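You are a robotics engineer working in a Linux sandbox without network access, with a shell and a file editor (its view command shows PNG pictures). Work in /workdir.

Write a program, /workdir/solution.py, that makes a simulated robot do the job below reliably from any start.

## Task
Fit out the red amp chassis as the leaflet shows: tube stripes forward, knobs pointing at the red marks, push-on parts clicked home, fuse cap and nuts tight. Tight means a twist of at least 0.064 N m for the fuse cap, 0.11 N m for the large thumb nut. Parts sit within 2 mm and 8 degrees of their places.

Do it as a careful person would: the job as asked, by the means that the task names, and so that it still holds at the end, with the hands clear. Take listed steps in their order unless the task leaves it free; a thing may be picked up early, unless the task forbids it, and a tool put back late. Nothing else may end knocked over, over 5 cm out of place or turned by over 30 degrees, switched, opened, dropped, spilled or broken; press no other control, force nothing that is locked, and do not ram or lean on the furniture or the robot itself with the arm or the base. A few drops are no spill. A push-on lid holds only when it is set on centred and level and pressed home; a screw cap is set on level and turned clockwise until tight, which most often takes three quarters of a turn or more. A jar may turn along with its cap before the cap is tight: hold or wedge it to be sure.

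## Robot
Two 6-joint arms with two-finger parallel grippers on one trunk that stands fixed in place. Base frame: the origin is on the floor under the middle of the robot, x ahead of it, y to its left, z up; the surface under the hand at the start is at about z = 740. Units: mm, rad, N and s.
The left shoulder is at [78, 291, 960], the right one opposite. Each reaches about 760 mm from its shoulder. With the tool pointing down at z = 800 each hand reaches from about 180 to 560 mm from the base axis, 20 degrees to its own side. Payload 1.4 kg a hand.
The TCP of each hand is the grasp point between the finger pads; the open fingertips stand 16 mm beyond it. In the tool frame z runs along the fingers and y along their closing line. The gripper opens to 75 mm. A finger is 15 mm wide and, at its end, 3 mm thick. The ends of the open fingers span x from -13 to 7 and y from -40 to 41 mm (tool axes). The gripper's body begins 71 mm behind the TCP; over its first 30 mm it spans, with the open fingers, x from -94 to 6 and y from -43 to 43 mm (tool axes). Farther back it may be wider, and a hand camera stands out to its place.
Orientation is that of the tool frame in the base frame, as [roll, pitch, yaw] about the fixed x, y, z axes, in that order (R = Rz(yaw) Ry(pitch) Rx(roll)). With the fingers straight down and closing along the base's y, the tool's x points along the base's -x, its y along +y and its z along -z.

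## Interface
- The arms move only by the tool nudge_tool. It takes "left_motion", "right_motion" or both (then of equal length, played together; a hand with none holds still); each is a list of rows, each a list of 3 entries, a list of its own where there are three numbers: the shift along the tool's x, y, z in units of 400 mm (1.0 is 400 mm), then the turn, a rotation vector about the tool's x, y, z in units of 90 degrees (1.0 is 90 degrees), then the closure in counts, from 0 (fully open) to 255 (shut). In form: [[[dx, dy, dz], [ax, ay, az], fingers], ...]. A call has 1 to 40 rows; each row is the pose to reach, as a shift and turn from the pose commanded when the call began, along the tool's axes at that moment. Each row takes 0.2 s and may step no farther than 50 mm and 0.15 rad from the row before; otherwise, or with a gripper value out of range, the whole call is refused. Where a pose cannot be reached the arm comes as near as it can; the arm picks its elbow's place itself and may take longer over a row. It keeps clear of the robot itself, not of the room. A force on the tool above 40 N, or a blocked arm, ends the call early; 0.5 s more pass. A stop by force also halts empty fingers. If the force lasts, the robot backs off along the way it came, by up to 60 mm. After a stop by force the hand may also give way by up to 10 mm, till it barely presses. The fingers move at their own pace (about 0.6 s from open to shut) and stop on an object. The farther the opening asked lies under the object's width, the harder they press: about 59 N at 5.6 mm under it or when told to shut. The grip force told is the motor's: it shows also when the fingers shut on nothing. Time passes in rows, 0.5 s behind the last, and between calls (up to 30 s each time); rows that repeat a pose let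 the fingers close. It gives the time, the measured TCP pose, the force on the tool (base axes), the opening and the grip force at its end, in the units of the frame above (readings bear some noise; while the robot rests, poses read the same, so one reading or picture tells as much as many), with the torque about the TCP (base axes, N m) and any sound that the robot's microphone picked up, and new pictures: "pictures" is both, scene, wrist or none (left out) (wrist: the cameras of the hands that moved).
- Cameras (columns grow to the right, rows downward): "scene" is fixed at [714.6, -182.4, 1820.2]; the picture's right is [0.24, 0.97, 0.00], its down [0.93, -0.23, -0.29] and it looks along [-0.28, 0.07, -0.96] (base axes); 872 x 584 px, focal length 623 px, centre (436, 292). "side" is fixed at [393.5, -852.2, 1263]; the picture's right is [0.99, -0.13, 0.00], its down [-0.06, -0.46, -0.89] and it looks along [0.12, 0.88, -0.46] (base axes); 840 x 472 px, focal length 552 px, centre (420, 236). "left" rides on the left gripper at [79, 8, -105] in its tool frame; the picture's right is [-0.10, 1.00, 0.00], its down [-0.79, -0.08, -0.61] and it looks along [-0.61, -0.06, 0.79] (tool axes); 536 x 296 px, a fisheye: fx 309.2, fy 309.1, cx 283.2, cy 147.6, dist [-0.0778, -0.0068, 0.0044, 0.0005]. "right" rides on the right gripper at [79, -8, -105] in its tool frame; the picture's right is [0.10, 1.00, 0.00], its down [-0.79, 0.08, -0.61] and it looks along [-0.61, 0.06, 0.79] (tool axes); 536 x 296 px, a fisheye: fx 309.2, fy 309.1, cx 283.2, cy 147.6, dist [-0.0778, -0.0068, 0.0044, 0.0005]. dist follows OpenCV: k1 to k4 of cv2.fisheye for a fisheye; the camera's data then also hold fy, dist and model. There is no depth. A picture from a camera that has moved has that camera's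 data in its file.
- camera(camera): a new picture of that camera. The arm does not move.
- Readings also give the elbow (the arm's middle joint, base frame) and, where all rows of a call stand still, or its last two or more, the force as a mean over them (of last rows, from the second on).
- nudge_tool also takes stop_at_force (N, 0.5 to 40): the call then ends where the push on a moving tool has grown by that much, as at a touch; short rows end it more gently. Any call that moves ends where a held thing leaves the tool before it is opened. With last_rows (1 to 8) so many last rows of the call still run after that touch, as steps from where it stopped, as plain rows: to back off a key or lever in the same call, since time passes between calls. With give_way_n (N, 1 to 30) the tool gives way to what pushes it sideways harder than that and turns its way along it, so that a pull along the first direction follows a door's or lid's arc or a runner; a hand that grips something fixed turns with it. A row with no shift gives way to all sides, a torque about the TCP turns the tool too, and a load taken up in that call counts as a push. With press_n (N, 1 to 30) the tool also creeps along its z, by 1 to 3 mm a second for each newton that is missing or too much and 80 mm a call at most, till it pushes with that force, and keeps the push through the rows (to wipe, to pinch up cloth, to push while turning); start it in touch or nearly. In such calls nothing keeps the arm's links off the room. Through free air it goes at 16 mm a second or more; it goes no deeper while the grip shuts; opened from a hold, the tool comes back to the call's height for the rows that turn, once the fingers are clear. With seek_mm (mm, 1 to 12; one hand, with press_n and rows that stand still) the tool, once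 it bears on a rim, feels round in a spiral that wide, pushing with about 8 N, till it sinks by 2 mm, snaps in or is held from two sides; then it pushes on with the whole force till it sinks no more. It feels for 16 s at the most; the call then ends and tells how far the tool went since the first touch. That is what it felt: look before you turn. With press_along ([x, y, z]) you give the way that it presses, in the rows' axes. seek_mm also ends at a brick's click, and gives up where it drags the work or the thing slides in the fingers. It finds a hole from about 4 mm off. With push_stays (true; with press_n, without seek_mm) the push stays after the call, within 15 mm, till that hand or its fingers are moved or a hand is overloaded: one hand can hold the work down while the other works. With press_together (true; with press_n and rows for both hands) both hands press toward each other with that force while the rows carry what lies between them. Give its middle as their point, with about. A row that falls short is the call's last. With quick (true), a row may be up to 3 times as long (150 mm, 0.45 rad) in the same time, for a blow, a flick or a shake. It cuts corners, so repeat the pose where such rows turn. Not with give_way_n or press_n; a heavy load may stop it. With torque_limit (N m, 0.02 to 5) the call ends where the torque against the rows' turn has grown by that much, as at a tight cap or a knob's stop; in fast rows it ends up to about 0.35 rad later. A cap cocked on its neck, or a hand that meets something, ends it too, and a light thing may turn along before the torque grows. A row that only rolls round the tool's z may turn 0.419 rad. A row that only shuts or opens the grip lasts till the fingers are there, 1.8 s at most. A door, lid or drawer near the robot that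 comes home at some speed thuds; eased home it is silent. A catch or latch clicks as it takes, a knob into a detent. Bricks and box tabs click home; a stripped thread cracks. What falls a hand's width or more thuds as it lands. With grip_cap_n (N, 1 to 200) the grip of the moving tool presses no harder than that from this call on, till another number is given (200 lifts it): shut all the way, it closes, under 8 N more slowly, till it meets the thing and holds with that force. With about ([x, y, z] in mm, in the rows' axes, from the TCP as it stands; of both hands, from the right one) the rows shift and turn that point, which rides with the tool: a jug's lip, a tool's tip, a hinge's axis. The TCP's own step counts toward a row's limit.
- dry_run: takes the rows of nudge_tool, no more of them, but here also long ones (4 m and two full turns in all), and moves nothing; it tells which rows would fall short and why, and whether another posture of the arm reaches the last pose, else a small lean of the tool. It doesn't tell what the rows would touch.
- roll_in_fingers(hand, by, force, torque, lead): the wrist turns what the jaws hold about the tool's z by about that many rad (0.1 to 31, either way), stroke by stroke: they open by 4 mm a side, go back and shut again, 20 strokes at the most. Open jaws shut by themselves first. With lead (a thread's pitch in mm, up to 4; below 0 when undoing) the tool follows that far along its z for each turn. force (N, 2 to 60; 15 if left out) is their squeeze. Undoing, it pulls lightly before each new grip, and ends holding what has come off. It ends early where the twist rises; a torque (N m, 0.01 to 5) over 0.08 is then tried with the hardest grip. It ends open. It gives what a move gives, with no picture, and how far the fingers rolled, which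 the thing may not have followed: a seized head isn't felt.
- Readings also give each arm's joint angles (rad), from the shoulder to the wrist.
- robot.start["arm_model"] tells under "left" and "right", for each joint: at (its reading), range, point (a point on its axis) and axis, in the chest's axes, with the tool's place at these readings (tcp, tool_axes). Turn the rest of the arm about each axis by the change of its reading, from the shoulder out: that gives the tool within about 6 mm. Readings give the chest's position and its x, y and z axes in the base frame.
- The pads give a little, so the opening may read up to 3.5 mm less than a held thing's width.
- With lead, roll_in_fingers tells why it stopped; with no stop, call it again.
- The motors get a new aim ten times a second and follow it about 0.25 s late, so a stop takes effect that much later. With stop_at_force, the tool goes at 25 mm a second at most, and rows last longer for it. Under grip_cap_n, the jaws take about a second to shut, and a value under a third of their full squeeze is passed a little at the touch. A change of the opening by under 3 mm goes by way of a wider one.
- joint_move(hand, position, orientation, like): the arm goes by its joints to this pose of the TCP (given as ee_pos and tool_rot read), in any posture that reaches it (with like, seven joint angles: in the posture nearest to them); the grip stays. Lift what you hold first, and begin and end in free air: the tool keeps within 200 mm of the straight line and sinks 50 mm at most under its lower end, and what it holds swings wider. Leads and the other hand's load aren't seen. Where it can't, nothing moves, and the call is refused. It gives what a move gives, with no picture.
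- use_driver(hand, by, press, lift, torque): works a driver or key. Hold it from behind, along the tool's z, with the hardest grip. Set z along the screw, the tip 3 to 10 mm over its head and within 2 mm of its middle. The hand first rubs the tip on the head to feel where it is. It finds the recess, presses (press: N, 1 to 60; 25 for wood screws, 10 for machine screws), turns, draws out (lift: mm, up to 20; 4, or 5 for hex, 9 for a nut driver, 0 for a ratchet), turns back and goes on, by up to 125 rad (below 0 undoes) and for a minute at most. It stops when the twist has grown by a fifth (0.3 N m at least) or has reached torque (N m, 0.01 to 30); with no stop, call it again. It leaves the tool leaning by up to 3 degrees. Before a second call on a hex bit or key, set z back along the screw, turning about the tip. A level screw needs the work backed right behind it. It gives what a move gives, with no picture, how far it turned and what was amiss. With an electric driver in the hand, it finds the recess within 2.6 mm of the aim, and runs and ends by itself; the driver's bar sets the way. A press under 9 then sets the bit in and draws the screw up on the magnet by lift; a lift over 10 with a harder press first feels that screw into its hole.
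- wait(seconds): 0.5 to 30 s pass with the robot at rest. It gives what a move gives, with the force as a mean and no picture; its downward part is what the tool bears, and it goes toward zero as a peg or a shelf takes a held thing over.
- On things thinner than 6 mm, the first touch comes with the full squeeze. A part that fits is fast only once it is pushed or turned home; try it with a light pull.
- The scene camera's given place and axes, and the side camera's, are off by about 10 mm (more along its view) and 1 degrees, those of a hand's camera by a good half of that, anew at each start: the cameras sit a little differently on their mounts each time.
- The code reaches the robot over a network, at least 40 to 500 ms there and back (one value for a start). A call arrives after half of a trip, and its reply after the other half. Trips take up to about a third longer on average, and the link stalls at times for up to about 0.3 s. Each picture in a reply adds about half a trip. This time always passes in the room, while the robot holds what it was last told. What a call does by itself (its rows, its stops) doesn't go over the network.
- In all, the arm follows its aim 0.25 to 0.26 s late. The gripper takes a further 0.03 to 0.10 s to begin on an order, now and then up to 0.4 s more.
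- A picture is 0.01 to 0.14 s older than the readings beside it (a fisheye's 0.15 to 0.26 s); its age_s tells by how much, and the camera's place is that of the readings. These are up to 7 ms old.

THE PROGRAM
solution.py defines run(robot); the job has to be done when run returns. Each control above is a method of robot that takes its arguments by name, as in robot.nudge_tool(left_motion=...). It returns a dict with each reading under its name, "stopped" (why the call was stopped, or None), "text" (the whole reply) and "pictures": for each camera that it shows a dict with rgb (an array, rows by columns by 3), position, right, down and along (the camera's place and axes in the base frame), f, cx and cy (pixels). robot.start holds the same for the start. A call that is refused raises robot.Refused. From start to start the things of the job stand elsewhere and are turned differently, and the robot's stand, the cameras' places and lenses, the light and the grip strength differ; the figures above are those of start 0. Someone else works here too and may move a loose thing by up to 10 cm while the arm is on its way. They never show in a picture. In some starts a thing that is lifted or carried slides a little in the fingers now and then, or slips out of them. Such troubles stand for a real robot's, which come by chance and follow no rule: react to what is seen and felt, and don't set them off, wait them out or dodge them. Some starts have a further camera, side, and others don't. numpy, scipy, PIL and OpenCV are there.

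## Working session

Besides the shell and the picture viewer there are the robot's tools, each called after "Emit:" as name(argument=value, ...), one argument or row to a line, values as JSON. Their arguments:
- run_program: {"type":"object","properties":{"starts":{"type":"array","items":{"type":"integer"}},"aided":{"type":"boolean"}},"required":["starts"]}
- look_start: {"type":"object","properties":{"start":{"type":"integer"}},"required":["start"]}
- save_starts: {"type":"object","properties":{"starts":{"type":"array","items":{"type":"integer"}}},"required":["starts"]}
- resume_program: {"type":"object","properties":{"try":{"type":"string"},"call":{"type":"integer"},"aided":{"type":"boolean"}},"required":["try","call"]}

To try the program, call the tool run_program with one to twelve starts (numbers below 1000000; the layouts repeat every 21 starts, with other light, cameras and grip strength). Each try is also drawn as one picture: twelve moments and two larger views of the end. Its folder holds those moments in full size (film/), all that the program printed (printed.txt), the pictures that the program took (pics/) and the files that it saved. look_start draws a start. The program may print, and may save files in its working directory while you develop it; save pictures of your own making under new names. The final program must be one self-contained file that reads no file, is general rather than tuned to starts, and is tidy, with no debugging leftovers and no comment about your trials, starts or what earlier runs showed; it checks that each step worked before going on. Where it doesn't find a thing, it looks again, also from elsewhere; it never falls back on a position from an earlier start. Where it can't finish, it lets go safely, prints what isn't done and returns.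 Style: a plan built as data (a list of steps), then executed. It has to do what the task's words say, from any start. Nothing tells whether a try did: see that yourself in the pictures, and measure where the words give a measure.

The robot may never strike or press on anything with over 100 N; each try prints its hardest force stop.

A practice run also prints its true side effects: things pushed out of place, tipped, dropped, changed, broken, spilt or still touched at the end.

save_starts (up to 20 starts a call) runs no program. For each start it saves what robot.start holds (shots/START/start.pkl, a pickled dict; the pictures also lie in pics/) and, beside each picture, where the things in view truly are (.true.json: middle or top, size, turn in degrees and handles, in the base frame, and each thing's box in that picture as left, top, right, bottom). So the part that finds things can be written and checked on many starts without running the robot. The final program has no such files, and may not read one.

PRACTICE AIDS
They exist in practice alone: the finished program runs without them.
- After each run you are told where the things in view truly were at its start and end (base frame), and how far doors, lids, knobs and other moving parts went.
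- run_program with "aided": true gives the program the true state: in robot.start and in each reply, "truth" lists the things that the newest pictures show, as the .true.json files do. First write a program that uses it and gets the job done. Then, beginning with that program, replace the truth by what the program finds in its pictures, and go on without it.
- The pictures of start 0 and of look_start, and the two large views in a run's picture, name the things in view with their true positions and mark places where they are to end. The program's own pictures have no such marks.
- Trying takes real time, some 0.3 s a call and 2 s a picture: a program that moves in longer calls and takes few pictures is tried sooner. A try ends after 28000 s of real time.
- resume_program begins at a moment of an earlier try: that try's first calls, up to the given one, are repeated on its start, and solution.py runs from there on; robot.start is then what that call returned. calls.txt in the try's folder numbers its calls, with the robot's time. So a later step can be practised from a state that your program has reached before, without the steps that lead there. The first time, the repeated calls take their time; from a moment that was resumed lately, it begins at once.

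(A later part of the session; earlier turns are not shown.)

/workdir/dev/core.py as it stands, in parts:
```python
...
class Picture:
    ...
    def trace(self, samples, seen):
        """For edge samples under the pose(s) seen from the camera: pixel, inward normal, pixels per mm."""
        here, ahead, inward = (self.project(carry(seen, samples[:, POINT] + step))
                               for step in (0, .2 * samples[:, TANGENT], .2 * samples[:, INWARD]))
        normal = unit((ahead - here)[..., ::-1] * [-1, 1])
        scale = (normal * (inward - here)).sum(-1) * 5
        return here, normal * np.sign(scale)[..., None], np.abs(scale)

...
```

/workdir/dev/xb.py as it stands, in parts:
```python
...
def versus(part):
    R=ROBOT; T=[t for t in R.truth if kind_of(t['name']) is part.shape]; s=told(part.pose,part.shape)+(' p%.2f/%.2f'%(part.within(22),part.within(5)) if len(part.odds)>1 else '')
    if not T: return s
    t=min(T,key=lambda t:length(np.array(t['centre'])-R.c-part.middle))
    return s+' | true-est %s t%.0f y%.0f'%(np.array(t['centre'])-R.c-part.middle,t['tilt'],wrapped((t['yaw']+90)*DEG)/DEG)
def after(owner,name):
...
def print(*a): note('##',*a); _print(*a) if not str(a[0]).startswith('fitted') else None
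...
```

View /workdir/v/p.png

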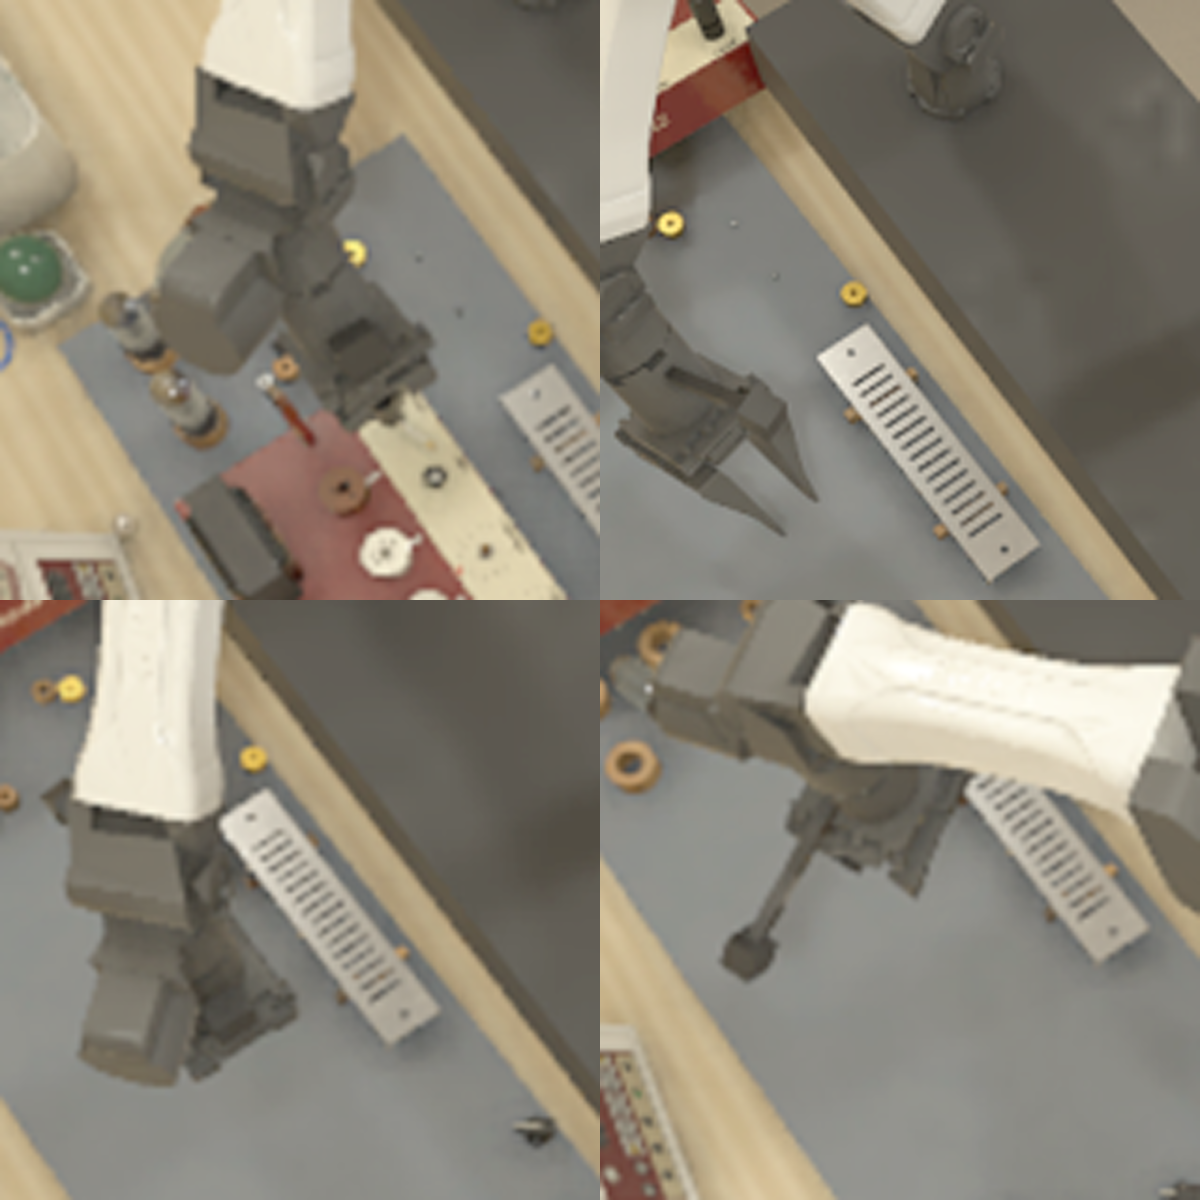

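```bash
cd /workdir && python3 - <<'EOF'
import re,glob,numpy as np
np.set_printoptions(suppress=True,precision=2,linewidth=200)
def vec(s): return np.array(s.split(),float)
rows={}
for f in sorted(glob.glob('runs/017_start*/trace.txt')):
    T=[l for l in open(f) if 'BACKLASH' in l]
    for k in range(0,len(T)-5,6):
        D={}
        for l in T[k:k+6]:
            tag=l.split()[3]; v=[vec(x) for x in re.findall(r'\[([^\]]*)\]',l)]; D[tag]=v; rows.setdefault(tag,[]).append(v)
        print(f[14:17],'seen-read (+)-(-): held',D['from+1'][2]-D['from-1'][2],'loose',D['loose+1'][2]-D['loose-1'][2],'shaken',D['shaken+1'][2]-D['shaken-1'][2],'| shaken vs mid',D['shaken+1'][2]-(D['from+1'][2]+D['from-1'][2])/2,'| read +-',D['from+1'][1]-D['from-1'][1])
for t,v in rows.items():
    print(t,'miss mean',np.mean([x[0] for x in v],0),'sd',np.std([x[0] for x in v],0),'read-aim',np.mean([x[1] for x in v],0),np.std([x[1] for x in v],0))
EOF
grep -h "CAPTURE\|FOUND\|SCAN" runs/017_start1{47,48,52,55,56,57,60,61}/trace.txt | cut -c12-100 | tr -s ' ' | awk '/FOUND/{printf "\n%s", $0; next} /SCAN/{sub(/SCAN/,""); printf " |%s", $0; next} {sub(/CAPTURE.*width/,"W"); printf " %s", $0}' | sed 's/FOUND//; s/first //; s/second //; s/ tube//' | cut -c1-230
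```

```text
147 seen-read (+)-(-): held [-1.1  1.5  0.2] loose [-0.1  0.2  0.1] shaken [ 0.2 -0.6 -0.1] | shaken vs mid [ 0.25 -0.35 -0.1 ] | read +- [ 0.3 -2.6  1.2]
147 seen-read (+)-(-): held [0.1 0.7 0.1] loose [0.  0.4 0. ] shaken [ 0.   0.  -0.1] | shaken vs mid [-0.05 -0.15 -0.05] | read +- [-0.4 -0.8  2.8]
148 seen-read (+)-(-): held [-0.7  0.2  0. ] loose [-0.4  0.2 -0.1] shaken [ 0.  -0.3  0. ] | shaken vs mid [ 0.15 -0.1   0.  ] | read +- [-0.1 -0.8  0.7]
151 seen-read (+)-(-): held [-0.6  1.2 -0.1] loose [0.1 0.1 0.2] shaken [ 0.  -0.1 -0.1] | shaken vs mid [-0.4   0.5  -0.05] | read +- [ 0.4 -2.8 -0.5]
152 seen-read (+)-(-): held [-1.   1.  -0.3] loose [-0.3  0.5  0.2] shaken [0.  0.1 0.2] | shaken vs mid [-0.3   0.5  -0.05] | read +- [ 0.4 -0.4  0.2]
155 seen-read (+)-(-): held [-1.1  2.3 -0.3] loose [-0.5  0.9  0. ] shaken [0.  0.2 0.1] | shaken vs mid [-0.25  0.65  0.05] | read +- [-1.3 -1.  -0.9]
156 seen-read (+)-(-): held [ 0.9  2.1 -0.3] loose [0.2 0.3 0.2] shaken [0.5 0.7 0.1] | shaken vs mid [0.45 0.55 0.25] | read +- [-0.4 -0.8  0.6]
157 seen-read (+)-(-): held [1.1 1.7 0. ] loose [-0.6 -0.2 -0.4] shaken [ 0.1 -0.2 -0.1] | shaken vs mid [ 0.15 -0.25  0.1 ] | read +- [-0.9 -2.3 -1. ]
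160 seen-read (+)-(-): held [ 1.2  1.8 -0.2] loose [0.5 0.4 0.2] shaken [0.  0.  0.1] | shaken vs mid [-0.4 -0.5  0.2] | read +- [-2.1 -0.9  1.5]
161 seen-read (+)-(-): held [-1.3  2.4  0. ] loose [-0.6  0.8 -0.1] shaken [ 0.2 -0.6  0. ] | shaken vs mid [ 0.05 -0.3   0.  ] | read +- [ 0.2 -1.3 -4. ]
161 seen-read (+)-(-): held [-0.1  2.2 -0.7] loose [ 0.   1.4 -0.1] shaken [ 0.1 -0.3  0.3] | shaken vs mid [0.15 0.1  0.05] | read +- [-0.7 -0.1 -1.1]
from+1 miss mean [ 0.06 -0.07  0.17 -0.14 -0.06 -0.06] sd [0.09 0.37 0.56 0.37 0.12 0.24] read-aim [-0.07 -0.41  0.2 ] [0.93 0.82 0.94]
loose+1 miss mean [-0.03 -0.09  0.11 -0.09 -0.05 -0.14] sd [0.1  0.4  0.56 0.4  0.1  0.25] read-aim [-0.2   0.09 -0.2 ] [0.61 0.63 0.88]
shaken+1 miss mean [-0.   -0.07  0.15 -0.05  0.05 -0.03] sd [0.09 0.24 0.59 0.33 0.12 0.14] read-aim [0.42 0.46 0.16] [0.86 0.53 1.27]
from-1 miss mean [-0.02 -0.15  0.26 -0.13  0.17 -0.01] sd [0.13 0.23 0.52 0.36 0.18 0.19] read-aim [0.35 0.85 0.25] [0.69 0.88 0.94]
loose-1 miss mean [ 0.06 -0.17  0.36 -0.18  0.18  0.02] sd [0.1  0.2  0.35 0.18 0.15 0.08] read-aim [0.55 0.33 0.46] [0.77 0.87 0.65]
shaken-1 miss mean [-0.02 -0.13  0.12 -0.1   0.03 -0.09] sd [0.06 0.25 0.5  0.37 0.12 0.2 ] read-aim [-0.11  0.37 -0.4 ] [0.61 0.48 1.04]

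 guard 9.50 [ 0.1 -1.5] h 6.2 | x 1 [ 2.5 11.8] | x -1 [ 4. 11.6] | y 1 [ 3. 12.] | y -1 [9.1] W [2.4 1.6] centre [ 0.1 -1.1] h 5.6
 thumb nut 7.50 [1.1 1.4] h 7.2 | x 1 [7. 6.6 6.6 6.7 6.7 8.9] | x -1 [9.4 9. 8.8 8.8 8.9 8.8] | y 1 [7.3 6.8 6.8 6.8 6.7 8.8] | y -1 [8.9 6.8 6.9 6.9 6.8 6.8] W [8.8 8.8] centre [1.1 1.4] h 6.8
 guard 9.50 [ 1.4 -3. ] h 5.5 | x 1 [ 2.7 11.1] | x -1 [10.9] | y 1 [11.3] | y -1 [10.] W [1.6 0.8] centre [ 1.8 -3. ] h 4.8
 thumb nut 7.50 [0. 0.] h 5.2 | x 1 [5.5 5.4 5.4 7.2 7.1 7.2] | x -1 [7.2 7. 7. 7. 7.2 7.2] | y 1 [5.3 5.2 5.1 5.3 5.3 5.6] | y -1 [7.5] W [8.8 4.8] centre [0. 2.] h 5.3
 fuse 19 [0. 0.] h 11.5 | x 1 [18.5] | x -1 [19.] | y 1 [10.9 11.6 10.7 18.9] | y -1 [19.1] W [0.8 3.2] centre [0. 1.2] h 11.7
 pilot jewel 7 [0. 0.] h 2.1 | x 1 [1.6 0.2 2.1 5. ] | x -1 [1. 1.2 0.9 1.3 1.8 4.8] | y 1 [2.5 2.3 2.8 3.7 4.9] | y -1 [0.6 4.9] W [7.2 4.8] centre [-0.8 1.2] h 1.0
 fuse cap 6 [0. 0.] h 2.4 | x 1 [2.2 6.8] | x -1 [2.5 2.6 2.6 6.7] | y 1 [2.7 2.6 2.6 4.9] | y -1 [6.8] W [4. 3.2] centre [-0.8 1.2] h 2.9
 rectifier 15.50 [0. 0.] h 10.1 | x 1 [ 9.4 9.6 10.3 11.2 11.6 12.3] | x -1 [10.8 12.1 12. 12.3 12.3 12.3] | y 1 [10.1 10.7 10.3 10.9 10. 10.7] | y -1 [10. 10.4 10.8 12.5] W [8.8 7.2] centre [0. 0.8] h 9.9
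 power 15.50 [0. 0.] h 5.6 | x 1 [8.5] | x -1 [10.] | y 1 [9.] | y -1 [8.9] W [0.8 0.8] centre [0. 0.] h 8.8
 power 15.50 [0. 0.] h 10.7 | x 1 [9.2 9.7 7.8 8.3 9.1 9.9] | x -1 [11.1 10.2 10.3 12.2 11.7 12.7] | y 1 [10.2 8.9 9.2 10.3 10.2 10.3] | y -1 [ 7.7 8.3 12. 11.5 11.4 10.3] W [8.8 8.8] centre [0. 0.] h 9.6
 preamp 9 [0. 0.] h 3.1 | x 1 [3.4 3.1 0.8 6.3] | x -1 [0.1 5.3 4.3 6.3] | y 1 [1.6 4.6 2.7 6.3] | y -1 [5. 1. 6.4] W [5.6 4.8] centre [0. 0.4] h 0.9
 preamp 9 [0. 0.] h 4.1 | x 1 [4.9 3. 6.8] | x -1 [3.5 1.2 3.5 5.8 6.3] | y 1 [4.1 4.8 5.2 6.9] | y -1 [4.5 5.3 6.8] W [5.6 4.8] centre [-0.8 0.4] h 5.3
 shield 55 [-0.8 0.7] h 47.9 | x 1 [48.8 49.8 48.9 49. 50. 45.9] | x -1 [51.8] | y 1 [48.2 51.7] | y -1 [50.5] W [4.8 1.6] centre [1.2 1.1] h 49.0
 shield 11.70 [-0.7 2.5] h 4.7 | x 1 [9.2] | x -1 [8.9] | y 1 [9.2] | y -1 [8.] W [0.8 0.8] centre [-0.7 2.5] h 9.0
 shield 55 [0. 0.] h 50.5 | x 1 [49.3 50.8 49.1 49.5 47.7 50. ] | x -1 [50.8 49.9 49.6 50.9 51.4 51.9] | y 1 [49.9 49.1 49.8 50.5 50.3 50.7] | y -1 [49.1 49. 48.2 49.4 48.4 48.3] W [8.8 8.8] centre [0. 0.] h 48.7
 shield 11.70 [-0.8 0.7] h 5.8 | x 1 [8.5] | x -1 [8.6] | y 1 [5.8 9.1] | y -1 [8.6] W [0.8 1.6] centre [-0.8 1.1] h 8.8
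 preamp 9 [0. 0.] h 1.4 | x 1 [2.6 1. 1.2 6.6] | x -1 [3.8] | y 1 [1.3 0.9 3.5 5.3] | y -1 [4.5] W [3.2 3.2] centre [1.2 1.2] h 3.2
 shield 55 [0. 0.] h 43.8 | x 1 [43.5 44.1 40.3 42.3 43.7 40.6] | x -1 [49.3] | y 1 [44.1 44.3 46. 46.3] | y -1 [42.6 41.5 42.2 40.6 40.6 40.3] W [4.8 7.2] centre [ 2. -0.8] h 43.3
 preamp 9 [0. 0.] h 1.3 | x 1 [ 0.4 0.4 -1.2]
 preamp 9 [0. 0.] h 1.9 | x 1 [2.8 2.4 2.9 1.9 1.4 6.7] | x -1 [6.7] | y 1 [2.5 3.6 2.5 6.3] | y -1 [3.1 4.5] W [4.8 4. ] centre [2. 0.8] h 3.7
 shield 55 [0. 0.] h 44.2 | x 1 [43.9 43.5 46.4] | x -1 [47.1] | y 1 [46.3 47.5] | y -1 [46.9] W [2.4 1.6] centre [0.8 0.4] h 45.8
 shield 11.70 [-0.8 0.7] h 2.3 | x 1 [4.5] | x -1 [6.4] | y 1 [6.6] | y -1 [4.6] W [0.8 0.8] centre [-0.8 0.7] h 6.7
 shield 55 [0. 0.] h 48.3 | x 1 [44.9 48.7 47.3 49.2 47.6 51.9] | x -1 [49. 49.6 50. 50.2 50.8] | y 1 [45.1 47.6 50.1 52.2] | y -1 [49.7 49.7 46.5 48.1 47.6 48.9] W [8. 7.2] centre [ 0.4 -0.8] h 47.2
 shield 11.70 [0. 0.] h 3.5 | x 1 [3.6 2.6 3. 3.2 7.8] | x -1 [5.5 2.8 6.2] | y 1 [3.2 3.7 1.2 3.5 4. 6.1] | y -1 [1.9 7.7] W [5.6 5.6] centre [0.8 1.6] h 1.0
 knob 13 [1.1 1.4] h 6.9 | x 1 [9.4] | x -1 [9.4] | y 1 [9.5] | y -1 [7.1 9.5] W [0.8 1.6] centre [1.1 1. ] h 9.2
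 knob 13 [0. 0.] h 7.3 | x 1 [7.1 5.8 6.5 7.3 7.5 8.5] | x -1 [7.1 9.2 9.3 9.1 8.9 8.8] | y 1 [6.9 7.3 8.3 8.3 8.9 8.9] | y -1 [4.2 7.2 7.8 8.5 9.1 9.3] W [8.8 8.8] centre [0. 0.] h 6.7
 knob 13 [1.1 1.4] h 4.9 | x 1 [7.7] | x -1 [8.2] | y 1 [7.8] | y -1 [5.8 8. ] W [0.8 1.6] centre [1.1 1. ] h 7.9
 third knob 13 [0. 0.] h 7.7 | x 1 [7.5 7. 7.9 9. 9.1 9.2] | x -1 [7.6 8.2 8.7 8.9 8.9 8.8] | y 1 [5.9 7.4 7.9 9.1 9. 8.8] | y -1 [7.2 8.1 8. 9. 8.9 9.2] W [8.8 8.8] centre [0. 0.] h 7.5
 rectifier 15.50 [-0.8 0.7] h 9.7 | x 1 [11.6 12.1] | x -1 [11.1 11.6 11.8 12.1] | y 1 [13.6] | y -1 [14.2] W [4. 0.8] centre [-1.6 0.7] h 10.7
 power 15.50 [0. 0.] h 7.5 | x 1 [ 6.9 5.7 6.9 13.5] | x -1 [ 8.7 9.4 9.1 11.2] | y 1 [ 7.8 5.6 4.9 11. ] | y -1 [ 7.8 11.2] W [5.6 4. ] centre [0. 0.8] h 6.9
 third knob 13 [0. 0.] h 7.0 | x 1 [6.8 6.5 7.6 7.6 8.8 8.8] | x -1 [7.5 7.9 8.5 8.6 8.7 8.8] | y 1 [6.5 6.1 7.5 8.7 8.8 8.7] | y -1 [6.8 7.3 8.3 8.7 8.7 8.7] W [8.8 8.8] centre [0. 0.] h 6.2
```

```bash
cd /workdir && python3 - <<'EOF'
import re,glob,numpy as np
np.set_printoptions(suppress=True,precision=2,linewidth=200)
def vec(s): return np.array(s.split(),float)
S={}
for f in sorted(glob.glob('runs/017_start*/trace.txt')):
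    G={}
    for l in open(f):
        v=re.findall(r'\[([^\]]*)\]',l)
        if ' gauge ' in l: G.setdefault(l.split()[3],[]).append(np.r_[vec(v[0]),vec(v[1])]); S.setdefault('gauge',[]).append(vec(v[2]))
        if ' slid ' in l or ' settled ' in l: S.setdefault(' '.join(l.split()[2:4]),[]).append(vec(v[0]))
    for h,g in G.items():
        if len(g)>2: print(f[14:17],h[0],len(g),np.mean(g,0)[:6],'bias',np.mean(g,0)[6:])
for k,v in S.items(): print(k,len(v),'mean',np.mean(v,0),'sd',np.std(v,0))
EOF
for s in 155 156 157 160 161; do echo == $s; grep -h "refined\( \)*\(fit\|check\)\|   held\|fitted\|##" runs/017_start$s/trace.txt | sed 's/\[[^]]*\]//; s/| true-est//' | cut -c12-110 | tr -s ' ' | sed 's/preamp tube\|power tube\|rectifier//; s/refined fit/R/; s/t[0-9]* //g; s/open.*//' | awk '{printf "%s;", $0} /fitted/{print ""}'; echo; done
```

```text
148 r 4 [0.19 0.31 0.22 0.15 0.21 0.2 ] bias [-0.09  0.07 -0.38  0.14 -0.03 -0.15]
151 r 14 [0.23 0.4  0.34 0.26 0.29 0.32] bias [ 0.16  0.18  0.24 -0.41  0.39 -0.13]
151 l 4 [0.21 0.43 0.28 0.24 0.31 0.34] bias [ 0.    0.1  -0.61  0.42  0.51 -0.19]
152 r 6 [0.21 0.38 0.35 0.31 0.3  0.29] bias [ 0.04  0.07 -0.14 -0.06 -0.1   0.09]
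155 r 13 [0.22 0.46 0.31 0.35 0.24 0.17] bias [ 0.02 -0.14 -0.15  0.22 -0.03 -0.01]
156 l 27 [0.23 0.44 0.29 0.26 0.26 0.28] bias [-0.04 -0.04 -0.27  0.2  -0.03  0.03]
157 l 16 [0.21 0.41 0.29 0.26 0.21 0.24] bias [-0.03  0.08 -0.52  0.41  0.01  0.02]
160 l 17 [0.22 0.44 0.27 0.26 0.28 0.23] bias [-0.04 -0.14  0.14  0.05 -0.02  0.01]
161 r 6 [0.23 0.41 0.29 0.21 0.26 0.29] bias [-0.07 -0.06 -0.32  0.08  0.05 -0.  ]
gauge 113 mean [-0.19  0.   -0.61] sd [0.78 0.71 1.09]
slid pick 61 mean [ 0.08 -0.1  -0.64] sd [1.2  1.12 1.36]
settled pick 60 mean [-0.12 -0.07 -0.01] sd [0.69 0.47 0.92]
slid insert 29 mean [ 0.02  0.07 -0.37] sd [0.92 0.96 1.71]
settled insert 38 mean [-0.14  0.18 -0.31] sd [0.65 0.45 1.2 ]
slid probe 34 mean [-0.06  0.28  0.04] sd [0.67 0.72 1.4 ]
slid leave 4 mean [-0.23  0.48 -6.  ] sd [0.56 0.86 5.66]
slid let_go 58 mean [-0.6   0.   -0.43] sd [1.55 1.28 2.26]
slid screw 4 mean [-0.27  1.65  9.43] sd [0.93 1.66 0.35]
slid set_down 40 mean [ 0.42  0.03 -1.59] sd [1.22 0.97 2.98]
settled set_down 20 mean [ 0.2  -0.15  0.19] sd [0.5  0.44 0.64]
slid click 19 mean [-0.66  0.74 -3.06] sd [1.25 1.23 2.61]
== 155
 R  y71 p0.22/0.04 [ 0.4 -0.1 0.5] y-110; held  y-150 p0.22/0.04 [-0.6 -0.7 0.9] y27 ;## : iis no longer where iwas; R  y-155 p0.30/0.06 [-0.6 0.9 0.6] y27; held  y-26 p0.30/0.06 [ 4.9 -1.1 -1.2] y-20 ; R  y-46 p0.27/0.05 [ 9.3 -10.6 -1. ] y-48; held  y-150 p0.27/0.05 [-8.4 -4.9 -1. ] y-152 ; R  y-151 p1.00/1.00 [-1.4 0.8 -0.7] y-152; held  y-0 p0.99/0.54 [-2.3 -1.2 1.3] y0 ; R  y-3 p1.00/1.00 [ 0.6 -0.2 0.1] y0;fitted;
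 R  y-67 p0.98/0.98 [-1.2 0. -0. ] y-71; held  y-0 p0.98/0.95 [-0.6 -2.6 1.3] y-4 ; R  y-0 p0.99/0.99 [-1.1 -1.4 0.4] y-4;fitted;
 R  y4 p1.00/1.00 [-1.7 0.3 0.4] y0; held  y-0 p0.99/0.88 [-0.5 -0.1 1.6] y-5 ; R  y-3 p0.99/0.99 [ 0.6 -0.6 -1.7] y-5;fitted;

== 156
 R  y161 p0.38/0.08 [ 0.1 2.3 -1. ] y117; held  y-0 p0.38/0.08 [ 0.5 -1.5 1.7] y-44 ; R  y139 p0.38/0.09 [ 0.2 0.1 -1.7] y-44; held  y-0 p0.38/0.09 [-0.2 0.5 -1.3] y177 ; R  y-166 p0.47/0.15 [-0.5 1.4 -0.9] y177; held  y-0 p0.47/0.14 [-0.2 1.3 -2.2] y-17 ; R  y-16 p1.00/0.81 [ 0. 0.5 -0.9] y-17; held  y0 p0.99/0.73 [-0.7 -0.1 -0.9] y-1 ; R  y-3 p1.00/0.94 [-0.2 -0.1 -1.6] y-1;fitted;
 R  y171 p0.33/0.07 [-0.2 0.1 -1.2] y4; held  y-1 p0.33/0.07 [-0.1 -0.6 0.3] y-167 ;## second : iis no longer where iwas; R  y14 p0.27/0.05 [ 0.3 -0.2 -1.6] y-166; held  y90 p0.26/0.05 [-0.6 -0.2 -2.5] y-91 ; R  y89 p0.22/0.04 [ 2.1 -1.9 -0.9] y-90; held  y90 p0.21/0.04 [-0.3 1.9 -3.6] y152 ; R  y170 p0.65/0.14 [-0.2 1.2 -1.2] y152; held  y-1 p0.64/0.14 [-0.8 -0.6 -0.7] y-18 ; R  y-15 p1.00/0.99 [-0.3 0.3 -0.8] y-17; held  y0 p0.99/0.86 [-0.7 0.1 -0.4] y-3 ; R  y-6 p0.94/0.81 [ 0. -0.1 -2.6] y-3; R  y-6 p0.95/0.82 [-0.5 -0.2 -1. ] y-3; R  y-6 p0.97/0.83 [-0.1 -0. -2.1] y-3;fitted;
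 R shield y1 p1.00/1.00 [-0.4 0.5 -0.1] y-158; held shield y-0 p1.00/1.00 [-1.8 2.3 1.4] y-159 ;## firsshield: idoes noclick home; held shield y-0 p0.99/0.99 [-2.3 1.8 1.1] y-160 ;## firsshield: idoes noclick home; held shield y-0 p0.99/0.99 [-1.8 1.1 -0.2] y-162 ;fitted;
 R  y-1 p1.00/0.94 [-0.3 0.8 -0.3] y-1; held  y-0 p0.99/0.82 [-0.2 0.7 -0.1] y0 ; R  y-3 p1.00/0.81 [-0.5 0.5 -2.3] y0;fitted;
 R shield y3 p1.00/1.00 [-0.7 0.2 0.2] y-161; held shield y-0 p1.00/1.00 [-1.1 1.7 0.9] y-165 ;## ENDED Overtime();fit(step); note('fitted');

== 157
 R  y71 p0.40/0.39 [-0. -0. -1.6] y71; held  y22 p0.40/0.35 [-0.3 0.2 -2.4] y22 ; R  y15 p0.94/0.77 [-1. -1.2 -0.2] y22; held  y0 p0.93/0.72 [ 0.4 0. -0.5] y7 ; R  y6 p0.99/0.92 [ 0.1 0.1 -2.5] y7; R  y6 p1.00/0.92 [-0.3 -0.2 -1.9] y7; R  y6 p1.00/0.92 [ 0.1 -0.6 -2.7] y7;fitted;
 R  y-44 p0.24/0.05 [ 0.6 -0. -1.2] y137; held  y-60 p0.23/0.05 [-0.7 -0.3 -1.3] y120 ; R  y-61 p0.26/0.05 [-1.1 0.7 -0.7] y120; held  y180 p0.26/0.05 [ 0.3 1.2 -1.4] y0 ; R  y179 p0.61/0.60 [ 1.1 0.1 -1.3] y0; held  y22 p0.61/0.33 [-0. -0.1 -6.5] y28 ; R  y26 p1.00/0.87 [ 0.1 -0.7 -0.7] y29; held  y0 p0.99/0.79 [-0.6 0.4 -0.7] y3 ; R  y3 p1.00/0.83 [ 0. 0.1 -2.1] y3;fitted;
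 R shield y12 p1.00/1.00 [-0.1 -0.6 0.5] y-144; held shield y-0 p1.00/1.00 [-0.3 -0.4 2.7] y-157 ;fitted;
 R shield y4 p1.00/1.00 [-1. -0.7 0.5] y-105; held shield y15 p1.00/1.00 [-2.5 -1.2 0.5] y-94 ;fitted;

== 160
 R knob y-110 [-1.5 -2.1 -0.4] y-109; held knob y-0 [-1.6 -1. -1.9] y2 ;## firsknob: idoes noclick home; held knob y-0 [ 0.1 -1.4 -0.7] y2 ; R knob y1 [ 1.4 0.6 -1.1] y3;fitted;
 R knob y76 [-1.4 2.1 -0.4] y76; held knob y-0 [-0.5 -0.4 -0.3] y-1 ; R knob y-2 [1.1 0.6 0.1] y-1;fitted;
 R knob y-176 [-3.4 2.6 0.1] y-132; held knob y90 [0.3 6.9 0.7] y125 ; R knob y93 [ 2. 0. -0.3] y139;## third knob: stopped in row 3 (lefhand): the held thing lefthe tool; the commanded pose is no; R knob y166 [-1.3 -1.5 -0.7] y118; held knob y120 [-1.5 0.8 -0.7] y80 ; R knob y117 [-3.3 2.2 -0.9] y72; held knob y120 [-1.9 2.2 3. ] y124 ; R knob y130 [-2.1 -1.7 -1. ] y83;## third knob: idid nocome up in the fingers; R knob y14 [-1.1 0.1 2.4] y-167; held knob y-61 [-2.5 4.3 0.8] y122 ; R knob y121 [-1.7 1.3 -0.1] y122; held knob y-0 [ 0.4 -0.6 0.7] y1 ; R knob y0 [ 1.2 0.1 -0.6] y1;fitted;

== 161
 R  y116 p1.00/1.00 [-0.7 0.6 -0.1] y112; held  y-75 p0.99/0.55 [-1.2 1.5 0.1] y-73 ; R  y-72 p1.00/1.00 [-2.1 2.3 -0.3] y-74; held  y-0 p0.99/0.96 [-3.7 1.2 0. ] y-2 ; R  y-3 p0.98/0.98 [ 0.1 0.3 -0.3] y-2;fitted;
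## firs: no clear way for the arm;## firs: no clear way for the arm;## firs: no clear way for the arm;## firs: no clear way for the arm;## firs: no clear way for the arm; R  y0 p1.00/1.00 [ 0.3 -0.2 -0.1] y0; held  y0 p0.99/0.98 [-0.5 0. -0.7] y0 ; R  y0 p0.97/0.91 [-2. -0.5 0.8] y0;fitted;
 R knob y155 [-2. 0.4 0.5] y155; held knob y0 [-0.5 0.4 0. ] y1 ; R knob y1 [1.3 0.2 0.4] y2;fitted;
```

```bash
cd /workdir && awk '/step 5/{f=1} f{print}' runs/017_start161/trace.txt | grep -v "gauge\|BACKL\|pic \|slid" | head -24 | cut -c1-200; echo; awk '/step 9/{f=1} f{print}' runs/017_start160/trace.txt | grep -v "gauge\|BACKL\|pic \|slid\|SCAN" | head -34 | cut -c1-200; grep -h -B3 -A3 "no longer" runs/017_start15[56]/trace.txt | grep "near\|inspected" | cut -c1-200
```

```text
 147  355s ==== step 5 first power tube
 151  366s     refined find power tube[  51.3 -309.8  793.8] t0 y1 p0.98/0.98 | true-est [-1.3 -0.2  0.2] t0 y0
 151  366s inspected power tube[  49.7 -309.7  793.9] t0 y7 -> power tube[  51.3 -309.8  793.8] t0 y1 p0.98/0.98 | true-est [-1.3 -0.2  0.2] t0 y0 score 46
 151  366s plan pick right cost 3.6 final True width 29 tool pitch 50 to [-10.    7.6 806.5] t0 grasp at [ 0.1  0.1 54. ] pick pitch 50
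 152  369s ## first power tube: no clear way for the arm
 157  377s     refined find power tube[  51.3 -309.6  793.8] t0 y1 p1.00/1.00 | true-est [-1.3 -0.4  0.2] t0 y0
 157  377s inspected power tube[  51.3 -309.8  793.8] t0 y1 -> power tube[  51.3 -309.6  793.8] t0 y1 p1.00/1.00 | true-est [-1.3 -0.4  0.2] t0 y0 score 53
 157  377s plan pick right cost 3.6 final True width 29 tool pitch 50 to [-10.    7.6 806.5] t0 grasp at [ 0.1  0.1 54. ] pick pitch 50
 158  380s ## first power tube: no clear way for the arm
 163  388s     refined find power tube[  51.6 -310.   793.6] t0 y1 p1.00/1.00 | true-est [-1.6  0.   0.4] t0 y0
 163  388s inspected power tube[  51.3 -309.6  793.8] t0 y1 -> power tube[  51.6 -310.   793.6] t0 y1 p1.00/1.00 | true-est [-1.6  0.   0.4] t0 y0 score 51
 163  388s plan pick right cost 3.6 final True width 29 tool pitch 50 to [-10.    7.6 806.5] t0 grasp at [ 0.1  0.1 54. ] pick pitch 50
 164  391s ## first power tube: no clear way for the arm
 169  403s     refined find power tube[  50.  -309.7  794.9] t0 y2 p1.00/1.00 | true-est [ 0.  -0.3 -0.9] t0 y0
 169  403s inspected power tube[  51.6 -310.   793.6] t0 y1 -> power tube[  50.  -309.7  794.9] t0 y2 p1.00/1.00 | true-est [ 0.  -0.3 -0.9] t0 y0 score 44
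 169  403s plan pick right cost 3.6 final True width 29 tool pitch 50 to [-10.    7.5 806.5] t0 grasp at [ 0.1  0.1 54. ] pick pitch 50
 170  405s ## first power tube: no clear way for the arm
 175  418s     refined find power tube[  50.4 -310.2  794.4] t0 y2 p1.00/1.00 | true-est [-0.4  0.2 -0.4] t0 y0
 175  418s inspected power tube[  50.  -309.7  794.9] t0 y2 -> power tube[  50.4 -310.2  794.4] t0 y2 p1.00/1.00 | true-est [-0.4  0.2 -0.4] t0 y0 score 43
 175  418s plan pick right cost 3.6 final True width 29 tool pitch 50 to [-10.    7.5 806.5] t0 grasp at [ 0.1  0.1 54. ] pick pitch 50
 176  420s ## first power tube: no clear way for the arm
 182  430s     refined find power tube[  50.4 -309.6  794.1] t0 y1 p1.00/1.00 | true-est [-0.4 -0.4 -0.1] t0 y0
 182  430s inspected power tube[  50.4 -310.2  794.4] t0 y2 -> power tube[  50.4 -309.6  794.1] t0 y1 p1.00/1.00 | true-est [-0.4 -0.4 -0.1] t0 y0 score 39
 182  430s plan pick right cost 3.6 final True width 29 tool pitch 50 to [-10.    7.4 806.5] t0 grasp at [ 0.1  0.1 54. ] pick pitch 50

 220  474s ==== step 9 third knob
 225  488s     refined find knob[-242.1  177.7  749.3] t112 y-177 | true-est [-0.9  3.3 -0.3] t110 y-132
 225  488s inspected knob[-242.   178.   751.5] t106 y-178 -> knob[-242.1  177.7  749.3] t112 y-177 | true-est [-0.9  3.3 -0.3] t110 y-132 score 21
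 225  488s plan pick left cost 9.1 final False width 34 FETCH grasp at [-1.8 -6.7 -1.5] pick pitch 22
 231  505s     near fit knob score 13.2 [-0.8 -0.8  0.1] [ 1.   0.7 -2.1]
 231  505s     refined fit knob[-239.6  178.4  748.9] t112 y-176 | true-est [-3.4  2.6  0.1] t110 y-132
 233  509s    settled pick 0.3deg [-0.5  0.3 -0.4]
 234  511s    shut 45 N open 20.1
 235  512s plan carry left cost 20.4 final False width 22 tool pitch 34 to [-70.  320.2 760.6] t100
 240  525s    held knob[-70.3 329.1 779.3] t100 y90 | true-est [0.3 6.9 0.7] t98 y125 open 20.1
 244  533s    settled set_down 0.2deg [ 1.2 -0.6  0.9]
 252  543s     refined find knob[-67.9 336.7 758.7] t101 y96 | true-est [ 1.9  0.3 -0.7] t110 y139
 252  543s inspected knob[-69.2 331.3 758.8] t100 y90 -> knob[-67.9 336.7 758.7] t101 y96 | true-est [ 1.9  0.3 -0.7] t110 y139 score 21
 252  543s plan pick left cost 9.8 final False width 30 tool pitch 51 to [-72.4 334.2 753.9] t29 grasp at [ -3.3 -12.4  17.6] pick pitch 21
 258  558s     near fit knob score 11.1 [0.2 1.2 0.2] [-0.3  0.3 -0.3]
 258  558s     refined fit knob[-68.  337.  758.3] t101 y93 | true-est [ 2.   0.  -0.3] t110 y139
 260  563s    settled pick 0.2deg [0.4 0.4 0.3]
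 261  565s    shut 45 N open 20.6
 262  566s    !! pick/rise/follow [] stopped in row 3 (left hand): the held thing left the tool; the commanded pose is now the measured one
 262  566s ## third knob: stopped in row 3 (left hand): the held thing left the tool; the commanded pose is now the measured one
 280  598s sorted; missing [] guard[-166.     0.   766.5] t0 y0 317; rectifier[ -87.5 -461.7  758.7] t86 y130 225; dish[  95.5 -414.3  770.2] t0 y1 133; power tube[  39.1 -386.1  760.6] t99 y-105 95; 
 284  615s     refined find knob[-94.9 248.5 759. ] t106 y166 | true-est [-1.1 -1.5 -1. ] t110 y118
 284  615s inspected knob[-95.  248.8 760.5] t105 y166 -> knob[-94.9 248.5 759. ] t106 y166 | true-est [-1.1 -1.5 -1. ] t110 y118 score 16
 284  615s plan pick left cost 13.6 final False width 30 tool pitch 10 to [-65.1 321.5 760.6] t100 grasp at [-3.1 11.4 10. ] pick pitch 6
 290  629s     near fit knob score 16.7 [ 0.1 -0.1 -0.1] [0.3 0.1 0. ]
 290  629s     refined fit knob[-94.7 248.5 758.7] t106 y166 | true-est [-1.3 -1.5 -0.7] t110 y118
 294  638s    settled pick 0.2deg [ 0.1  0.5 -0.4]
 295  640s    shut 45 N open 30.0
 296  641s plan carry left cost 12.3 final False width 30 tool pitch 10 to [-65.1 321.5 760.6] t100
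 301  651s    held knob[-71.5 330.2 779.7] t100 y120 | true-est [-1.5  0.8 -0.7] t103 y80 open 30.0
 305  659s    settled set_down 0.2deg [ 0.7 -0.2  0.7]
 313  671s     refined find knob[-71.4 331.2 758.6] t112 y117 | true-est [-3.6  0.8 -0.6] t110 y72
 313  671s inspected knob[-72.1 330.2 758.8] t100 y120 -> knob[-71.4 331.2 758.6] t112 y117 | true-est [-3.6  0.8 -0.6] t110 y72 score 18
 313  671s plan pick left cost 14.9 final False width 30 tool pitch 10 to [-65.1 321.5 760.6] t100 grasp at [-3.1 11.4 10. ] pick pitch 7
 108  255s     near fit rectifier score 2.0 [-0.6 -0.1 -0. ] [ 0.1 -1.2 -0.1]
 279  628s     near fit preamp tube score -3.1 [-0.1 -0.1 -1.5] [-0.5  0.1  0.2]
```

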